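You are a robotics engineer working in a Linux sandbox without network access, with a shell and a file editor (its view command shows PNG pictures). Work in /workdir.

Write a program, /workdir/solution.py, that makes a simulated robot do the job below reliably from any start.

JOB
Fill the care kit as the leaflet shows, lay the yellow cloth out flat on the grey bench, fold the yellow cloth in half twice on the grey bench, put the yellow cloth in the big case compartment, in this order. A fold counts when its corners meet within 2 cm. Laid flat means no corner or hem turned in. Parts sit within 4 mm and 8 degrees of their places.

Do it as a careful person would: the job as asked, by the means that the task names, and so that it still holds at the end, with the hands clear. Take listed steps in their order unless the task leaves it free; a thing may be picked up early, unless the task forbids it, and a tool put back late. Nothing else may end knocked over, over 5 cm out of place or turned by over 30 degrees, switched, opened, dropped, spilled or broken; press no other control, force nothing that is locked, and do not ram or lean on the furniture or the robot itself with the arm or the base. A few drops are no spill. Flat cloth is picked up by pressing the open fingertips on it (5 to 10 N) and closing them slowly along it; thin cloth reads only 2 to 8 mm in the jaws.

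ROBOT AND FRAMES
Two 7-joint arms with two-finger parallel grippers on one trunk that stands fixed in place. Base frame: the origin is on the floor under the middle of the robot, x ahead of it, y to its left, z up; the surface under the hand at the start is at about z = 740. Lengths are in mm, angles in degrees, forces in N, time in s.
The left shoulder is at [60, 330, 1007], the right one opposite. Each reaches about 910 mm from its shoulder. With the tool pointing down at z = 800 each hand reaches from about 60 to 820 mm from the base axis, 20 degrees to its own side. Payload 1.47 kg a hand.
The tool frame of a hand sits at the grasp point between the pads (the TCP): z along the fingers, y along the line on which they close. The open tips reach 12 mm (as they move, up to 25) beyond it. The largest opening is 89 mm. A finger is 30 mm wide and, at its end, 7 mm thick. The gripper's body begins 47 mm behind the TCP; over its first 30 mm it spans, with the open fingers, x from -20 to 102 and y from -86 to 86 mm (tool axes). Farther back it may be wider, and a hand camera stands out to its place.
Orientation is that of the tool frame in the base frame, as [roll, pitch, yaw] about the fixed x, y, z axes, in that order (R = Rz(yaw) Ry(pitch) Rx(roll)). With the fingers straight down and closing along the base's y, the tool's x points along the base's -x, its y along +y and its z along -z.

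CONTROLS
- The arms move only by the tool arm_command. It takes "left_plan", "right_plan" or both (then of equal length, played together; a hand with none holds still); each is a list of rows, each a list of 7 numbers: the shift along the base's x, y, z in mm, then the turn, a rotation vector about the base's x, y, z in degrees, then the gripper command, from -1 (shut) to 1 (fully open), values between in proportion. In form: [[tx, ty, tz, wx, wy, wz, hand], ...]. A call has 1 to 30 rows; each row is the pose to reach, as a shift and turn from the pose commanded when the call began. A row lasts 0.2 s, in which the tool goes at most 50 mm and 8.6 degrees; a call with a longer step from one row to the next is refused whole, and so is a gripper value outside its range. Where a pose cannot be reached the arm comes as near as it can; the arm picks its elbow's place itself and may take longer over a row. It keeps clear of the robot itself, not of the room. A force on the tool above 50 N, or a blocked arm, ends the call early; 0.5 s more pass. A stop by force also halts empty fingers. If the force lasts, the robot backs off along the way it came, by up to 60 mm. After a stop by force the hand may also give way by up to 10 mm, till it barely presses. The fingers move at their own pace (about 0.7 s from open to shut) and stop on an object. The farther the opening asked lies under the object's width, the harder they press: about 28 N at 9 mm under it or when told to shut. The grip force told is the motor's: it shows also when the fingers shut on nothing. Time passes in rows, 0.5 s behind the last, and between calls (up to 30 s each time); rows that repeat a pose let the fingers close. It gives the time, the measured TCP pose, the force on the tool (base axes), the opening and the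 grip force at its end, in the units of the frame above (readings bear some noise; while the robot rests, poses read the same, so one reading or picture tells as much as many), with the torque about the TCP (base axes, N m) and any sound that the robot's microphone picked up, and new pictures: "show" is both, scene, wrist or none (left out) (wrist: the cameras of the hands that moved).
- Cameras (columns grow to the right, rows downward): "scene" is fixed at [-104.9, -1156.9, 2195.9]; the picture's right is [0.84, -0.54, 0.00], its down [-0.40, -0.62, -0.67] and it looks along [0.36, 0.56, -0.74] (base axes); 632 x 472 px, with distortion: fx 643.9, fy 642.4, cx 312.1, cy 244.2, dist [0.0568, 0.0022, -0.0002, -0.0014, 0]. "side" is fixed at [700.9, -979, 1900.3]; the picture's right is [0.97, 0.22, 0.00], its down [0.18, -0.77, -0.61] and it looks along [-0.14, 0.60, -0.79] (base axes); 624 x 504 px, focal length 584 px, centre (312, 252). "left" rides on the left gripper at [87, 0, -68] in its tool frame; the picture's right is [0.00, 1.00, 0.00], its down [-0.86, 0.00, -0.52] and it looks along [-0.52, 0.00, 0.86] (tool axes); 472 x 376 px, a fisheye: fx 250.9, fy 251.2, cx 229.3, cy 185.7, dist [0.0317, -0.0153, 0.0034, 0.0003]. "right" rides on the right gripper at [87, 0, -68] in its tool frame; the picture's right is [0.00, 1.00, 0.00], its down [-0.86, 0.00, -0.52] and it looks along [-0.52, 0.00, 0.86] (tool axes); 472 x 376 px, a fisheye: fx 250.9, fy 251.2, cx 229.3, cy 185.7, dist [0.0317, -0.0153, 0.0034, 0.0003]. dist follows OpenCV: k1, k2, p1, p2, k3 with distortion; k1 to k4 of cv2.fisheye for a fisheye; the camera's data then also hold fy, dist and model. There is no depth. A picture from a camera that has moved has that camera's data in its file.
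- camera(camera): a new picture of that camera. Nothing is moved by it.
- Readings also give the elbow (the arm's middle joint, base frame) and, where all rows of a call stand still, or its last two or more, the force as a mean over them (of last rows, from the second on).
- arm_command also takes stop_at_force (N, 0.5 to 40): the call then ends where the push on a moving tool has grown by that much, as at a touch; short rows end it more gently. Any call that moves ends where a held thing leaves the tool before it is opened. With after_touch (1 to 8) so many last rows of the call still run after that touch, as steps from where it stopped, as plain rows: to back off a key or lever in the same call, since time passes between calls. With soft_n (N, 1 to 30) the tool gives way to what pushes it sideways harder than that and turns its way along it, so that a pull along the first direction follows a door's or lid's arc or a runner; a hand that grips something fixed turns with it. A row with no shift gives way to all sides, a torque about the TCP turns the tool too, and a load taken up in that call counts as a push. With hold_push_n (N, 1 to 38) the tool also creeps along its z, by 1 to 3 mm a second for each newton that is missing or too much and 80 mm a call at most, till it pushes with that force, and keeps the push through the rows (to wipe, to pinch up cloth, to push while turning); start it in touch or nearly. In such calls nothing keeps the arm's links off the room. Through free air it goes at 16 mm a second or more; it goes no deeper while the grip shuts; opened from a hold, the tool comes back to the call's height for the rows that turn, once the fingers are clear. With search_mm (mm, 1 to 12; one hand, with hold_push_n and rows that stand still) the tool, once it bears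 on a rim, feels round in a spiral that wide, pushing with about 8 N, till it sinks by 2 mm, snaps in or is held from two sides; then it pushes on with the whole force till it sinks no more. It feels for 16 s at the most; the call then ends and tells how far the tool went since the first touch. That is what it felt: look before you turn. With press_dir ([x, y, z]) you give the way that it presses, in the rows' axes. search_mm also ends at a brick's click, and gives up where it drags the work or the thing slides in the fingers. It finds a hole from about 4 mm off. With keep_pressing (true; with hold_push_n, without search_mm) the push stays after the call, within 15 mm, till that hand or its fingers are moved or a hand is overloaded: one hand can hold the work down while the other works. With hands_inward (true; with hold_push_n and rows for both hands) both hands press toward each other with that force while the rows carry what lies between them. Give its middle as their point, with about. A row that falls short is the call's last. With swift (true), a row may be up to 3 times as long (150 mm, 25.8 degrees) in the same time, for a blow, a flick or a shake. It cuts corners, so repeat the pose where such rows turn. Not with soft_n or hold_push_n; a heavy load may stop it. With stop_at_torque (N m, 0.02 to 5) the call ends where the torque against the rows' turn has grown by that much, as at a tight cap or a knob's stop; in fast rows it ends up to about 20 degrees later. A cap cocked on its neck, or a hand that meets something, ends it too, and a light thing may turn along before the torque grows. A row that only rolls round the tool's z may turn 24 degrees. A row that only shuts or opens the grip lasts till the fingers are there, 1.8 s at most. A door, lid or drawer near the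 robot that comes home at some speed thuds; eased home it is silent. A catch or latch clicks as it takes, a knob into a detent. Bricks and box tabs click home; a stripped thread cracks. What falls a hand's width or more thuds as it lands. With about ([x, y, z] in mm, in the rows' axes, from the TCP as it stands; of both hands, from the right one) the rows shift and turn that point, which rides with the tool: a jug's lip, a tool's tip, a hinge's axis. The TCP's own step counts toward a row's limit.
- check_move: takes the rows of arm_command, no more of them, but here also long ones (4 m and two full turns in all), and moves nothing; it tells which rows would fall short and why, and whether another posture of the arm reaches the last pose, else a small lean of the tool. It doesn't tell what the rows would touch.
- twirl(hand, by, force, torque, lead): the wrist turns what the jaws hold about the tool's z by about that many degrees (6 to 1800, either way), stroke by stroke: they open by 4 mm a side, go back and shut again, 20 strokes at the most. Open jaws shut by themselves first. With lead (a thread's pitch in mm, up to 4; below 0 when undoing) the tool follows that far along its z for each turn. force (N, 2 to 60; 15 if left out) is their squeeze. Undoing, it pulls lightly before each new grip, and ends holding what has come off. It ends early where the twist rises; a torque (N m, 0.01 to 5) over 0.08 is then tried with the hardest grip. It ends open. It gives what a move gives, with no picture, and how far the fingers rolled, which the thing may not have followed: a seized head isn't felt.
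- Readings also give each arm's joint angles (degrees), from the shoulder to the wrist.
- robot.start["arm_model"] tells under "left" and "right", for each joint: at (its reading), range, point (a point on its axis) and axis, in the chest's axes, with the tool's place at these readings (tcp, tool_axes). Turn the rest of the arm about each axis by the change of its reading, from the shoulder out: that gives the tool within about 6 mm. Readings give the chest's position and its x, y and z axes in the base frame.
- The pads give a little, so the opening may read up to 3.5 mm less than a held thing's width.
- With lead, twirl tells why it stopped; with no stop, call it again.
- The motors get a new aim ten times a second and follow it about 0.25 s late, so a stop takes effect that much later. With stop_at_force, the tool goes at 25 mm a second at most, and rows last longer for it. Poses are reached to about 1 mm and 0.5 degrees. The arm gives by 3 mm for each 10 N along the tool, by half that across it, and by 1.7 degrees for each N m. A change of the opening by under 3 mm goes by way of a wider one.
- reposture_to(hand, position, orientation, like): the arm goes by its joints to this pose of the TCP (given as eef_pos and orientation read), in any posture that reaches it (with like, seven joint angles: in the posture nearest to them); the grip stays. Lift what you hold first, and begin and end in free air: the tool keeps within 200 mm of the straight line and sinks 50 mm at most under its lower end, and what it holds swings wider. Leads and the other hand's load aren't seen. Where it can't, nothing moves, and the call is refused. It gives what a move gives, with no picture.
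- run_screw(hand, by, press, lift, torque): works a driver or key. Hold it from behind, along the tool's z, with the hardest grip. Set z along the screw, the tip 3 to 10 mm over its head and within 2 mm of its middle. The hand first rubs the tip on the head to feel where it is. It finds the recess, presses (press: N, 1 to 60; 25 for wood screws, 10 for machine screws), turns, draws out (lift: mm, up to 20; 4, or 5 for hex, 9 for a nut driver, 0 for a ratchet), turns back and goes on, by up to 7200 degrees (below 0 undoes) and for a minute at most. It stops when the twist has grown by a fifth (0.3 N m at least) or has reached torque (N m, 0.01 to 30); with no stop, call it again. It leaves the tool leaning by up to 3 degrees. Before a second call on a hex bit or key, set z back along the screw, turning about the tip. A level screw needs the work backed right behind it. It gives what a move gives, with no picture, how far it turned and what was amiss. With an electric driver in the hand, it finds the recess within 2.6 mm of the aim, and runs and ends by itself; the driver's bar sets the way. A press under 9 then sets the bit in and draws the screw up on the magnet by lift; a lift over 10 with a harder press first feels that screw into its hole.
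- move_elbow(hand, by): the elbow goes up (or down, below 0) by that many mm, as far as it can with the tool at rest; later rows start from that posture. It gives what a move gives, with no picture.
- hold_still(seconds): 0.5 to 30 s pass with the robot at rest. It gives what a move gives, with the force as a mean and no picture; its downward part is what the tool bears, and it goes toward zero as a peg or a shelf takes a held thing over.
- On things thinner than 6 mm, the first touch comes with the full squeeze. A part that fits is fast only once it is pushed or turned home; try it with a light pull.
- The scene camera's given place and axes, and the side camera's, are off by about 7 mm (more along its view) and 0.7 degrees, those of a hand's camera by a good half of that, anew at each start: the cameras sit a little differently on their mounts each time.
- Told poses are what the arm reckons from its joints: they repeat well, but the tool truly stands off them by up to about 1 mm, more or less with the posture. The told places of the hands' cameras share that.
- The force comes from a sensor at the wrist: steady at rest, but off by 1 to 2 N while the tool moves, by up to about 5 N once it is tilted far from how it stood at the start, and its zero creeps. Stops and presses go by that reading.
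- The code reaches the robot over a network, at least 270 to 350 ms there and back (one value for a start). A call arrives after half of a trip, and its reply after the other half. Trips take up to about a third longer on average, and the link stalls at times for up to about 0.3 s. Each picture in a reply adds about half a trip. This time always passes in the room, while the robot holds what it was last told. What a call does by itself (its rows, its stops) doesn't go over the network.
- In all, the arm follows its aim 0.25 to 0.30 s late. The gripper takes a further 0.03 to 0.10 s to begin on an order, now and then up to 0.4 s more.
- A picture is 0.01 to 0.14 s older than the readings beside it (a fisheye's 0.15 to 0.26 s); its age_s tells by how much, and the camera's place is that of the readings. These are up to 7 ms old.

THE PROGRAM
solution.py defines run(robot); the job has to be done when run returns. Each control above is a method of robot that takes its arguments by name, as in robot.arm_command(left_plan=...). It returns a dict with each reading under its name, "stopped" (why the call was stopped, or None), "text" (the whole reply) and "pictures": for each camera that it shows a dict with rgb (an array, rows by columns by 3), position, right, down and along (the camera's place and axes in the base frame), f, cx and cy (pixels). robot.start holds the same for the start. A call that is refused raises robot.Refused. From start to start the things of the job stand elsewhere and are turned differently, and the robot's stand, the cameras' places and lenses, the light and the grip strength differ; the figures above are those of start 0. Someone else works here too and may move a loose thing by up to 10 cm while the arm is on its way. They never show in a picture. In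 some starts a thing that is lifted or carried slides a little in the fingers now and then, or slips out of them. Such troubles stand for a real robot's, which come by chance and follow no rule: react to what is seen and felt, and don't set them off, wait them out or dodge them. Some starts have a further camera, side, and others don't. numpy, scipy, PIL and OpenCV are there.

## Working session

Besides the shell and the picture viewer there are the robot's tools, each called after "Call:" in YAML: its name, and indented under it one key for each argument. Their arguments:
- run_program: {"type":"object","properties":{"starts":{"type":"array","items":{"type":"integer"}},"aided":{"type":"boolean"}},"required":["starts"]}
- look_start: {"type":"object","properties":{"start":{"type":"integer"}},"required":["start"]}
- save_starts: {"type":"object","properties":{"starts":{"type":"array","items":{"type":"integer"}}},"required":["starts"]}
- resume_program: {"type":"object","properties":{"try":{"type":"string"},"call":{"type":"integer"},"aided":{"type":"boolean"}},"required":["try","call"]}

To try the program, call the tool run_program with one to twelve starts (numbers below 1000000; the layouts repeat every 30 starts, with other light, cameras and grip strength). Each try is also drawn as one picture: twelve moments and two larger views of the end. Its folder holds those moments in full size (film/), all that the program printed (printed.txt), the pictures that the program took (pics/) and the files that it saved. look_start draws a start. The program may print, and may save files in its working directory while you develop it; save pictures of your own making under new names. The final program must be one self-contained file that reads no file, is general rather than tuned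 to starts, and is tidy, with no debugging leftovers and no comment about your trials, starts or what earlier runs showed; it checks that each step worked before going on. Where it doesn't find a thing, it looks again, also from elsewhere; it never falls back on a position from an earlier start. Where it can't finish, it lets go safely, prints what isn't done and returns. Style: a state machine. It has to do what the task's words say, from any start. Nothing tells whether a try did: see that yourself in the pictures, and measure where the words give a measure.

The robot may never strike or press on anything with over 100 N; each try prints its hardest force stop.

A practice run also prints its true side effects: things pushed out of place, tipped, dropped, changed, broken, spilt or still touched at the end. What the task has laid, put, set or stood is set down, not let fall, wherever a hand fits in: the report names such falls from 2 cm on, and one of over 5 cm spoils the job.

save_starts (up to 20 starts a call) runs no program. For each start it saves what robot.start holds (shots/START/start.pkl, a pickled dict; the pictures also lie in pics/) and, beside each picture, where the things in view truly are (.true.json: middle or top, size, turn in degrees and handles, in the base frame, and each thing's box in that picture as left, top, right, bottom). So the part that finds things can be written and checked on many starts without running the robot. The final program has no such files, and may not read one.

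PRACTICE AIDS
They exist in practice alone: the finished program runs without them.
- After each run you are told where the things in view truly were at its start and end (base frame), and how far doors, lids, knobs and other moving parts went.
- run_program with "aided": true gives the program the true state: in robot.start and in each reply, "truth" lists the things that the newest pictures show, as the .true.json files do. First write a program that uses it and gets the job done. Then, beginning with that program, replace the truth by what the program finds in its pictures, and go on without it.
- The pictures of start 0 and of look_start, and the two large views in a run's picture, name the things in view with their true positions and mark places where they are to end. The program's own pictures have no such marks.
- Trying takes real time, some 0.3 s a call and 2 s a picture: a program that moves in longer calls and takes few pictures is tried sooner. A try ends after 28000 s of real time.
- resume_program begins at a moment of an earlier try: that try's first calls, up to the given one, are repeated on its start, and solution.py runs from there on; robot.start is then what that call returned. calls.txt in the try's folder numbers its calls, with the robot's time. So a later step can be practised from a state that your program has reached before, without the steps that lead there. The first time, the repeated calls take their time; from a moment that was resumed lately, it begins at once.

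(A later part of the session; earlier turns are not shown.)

View /workdir/v/a.png

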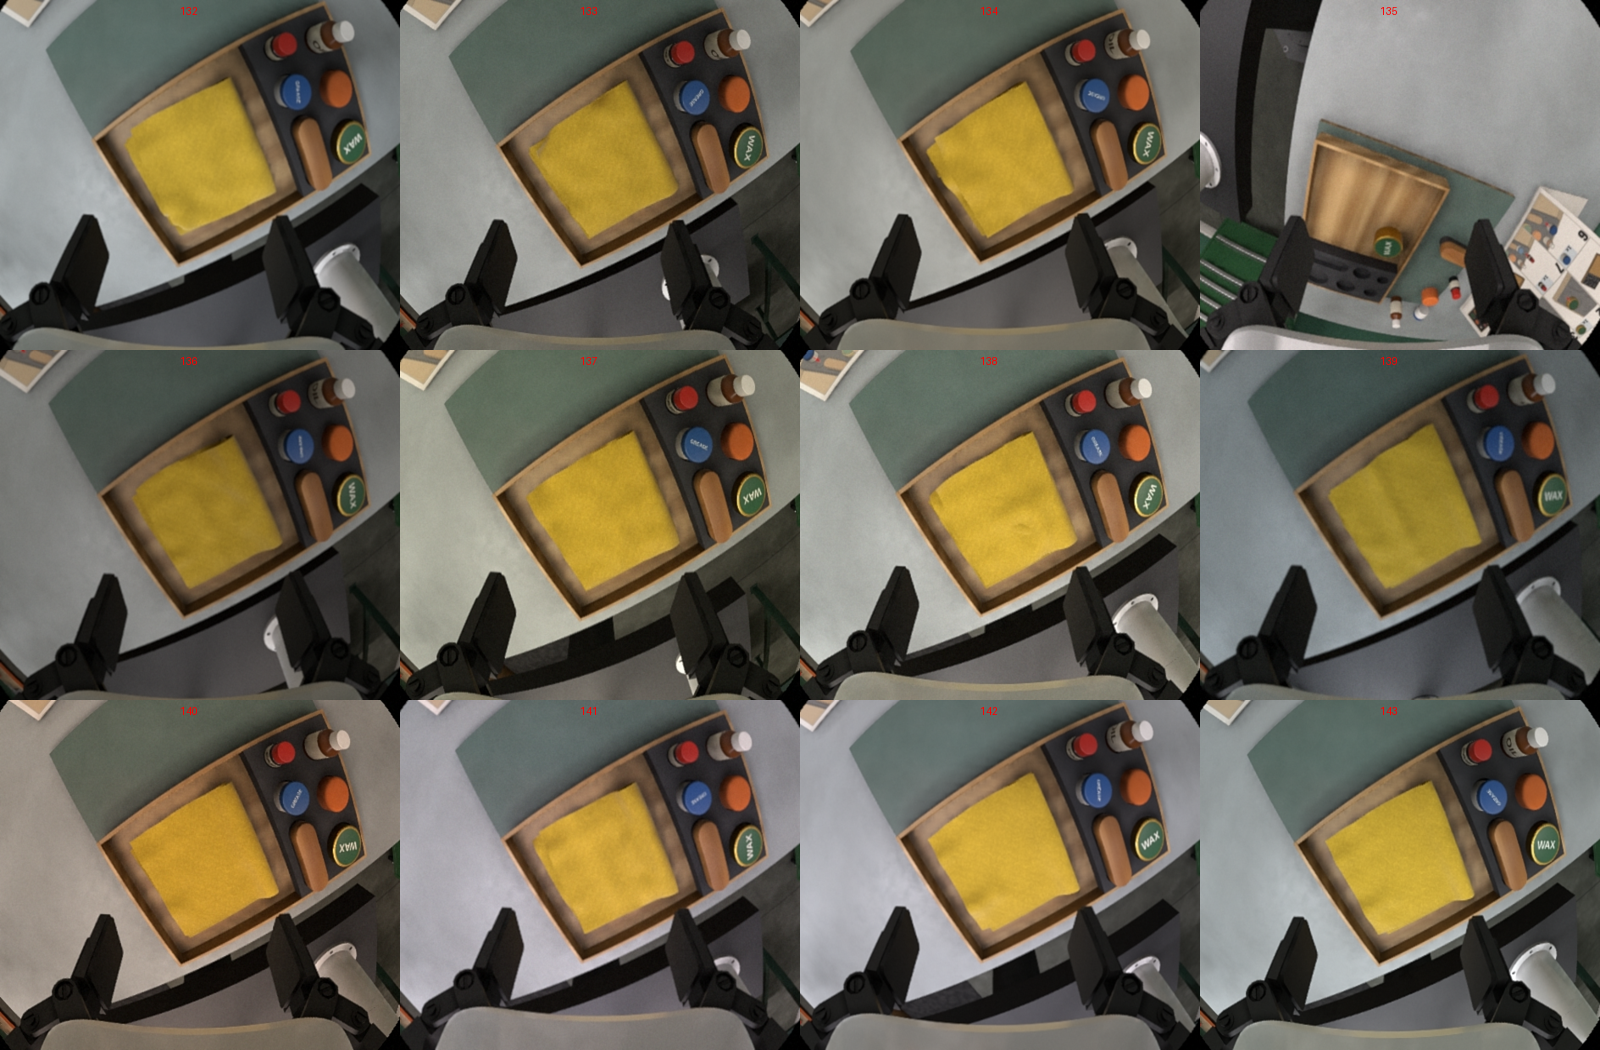

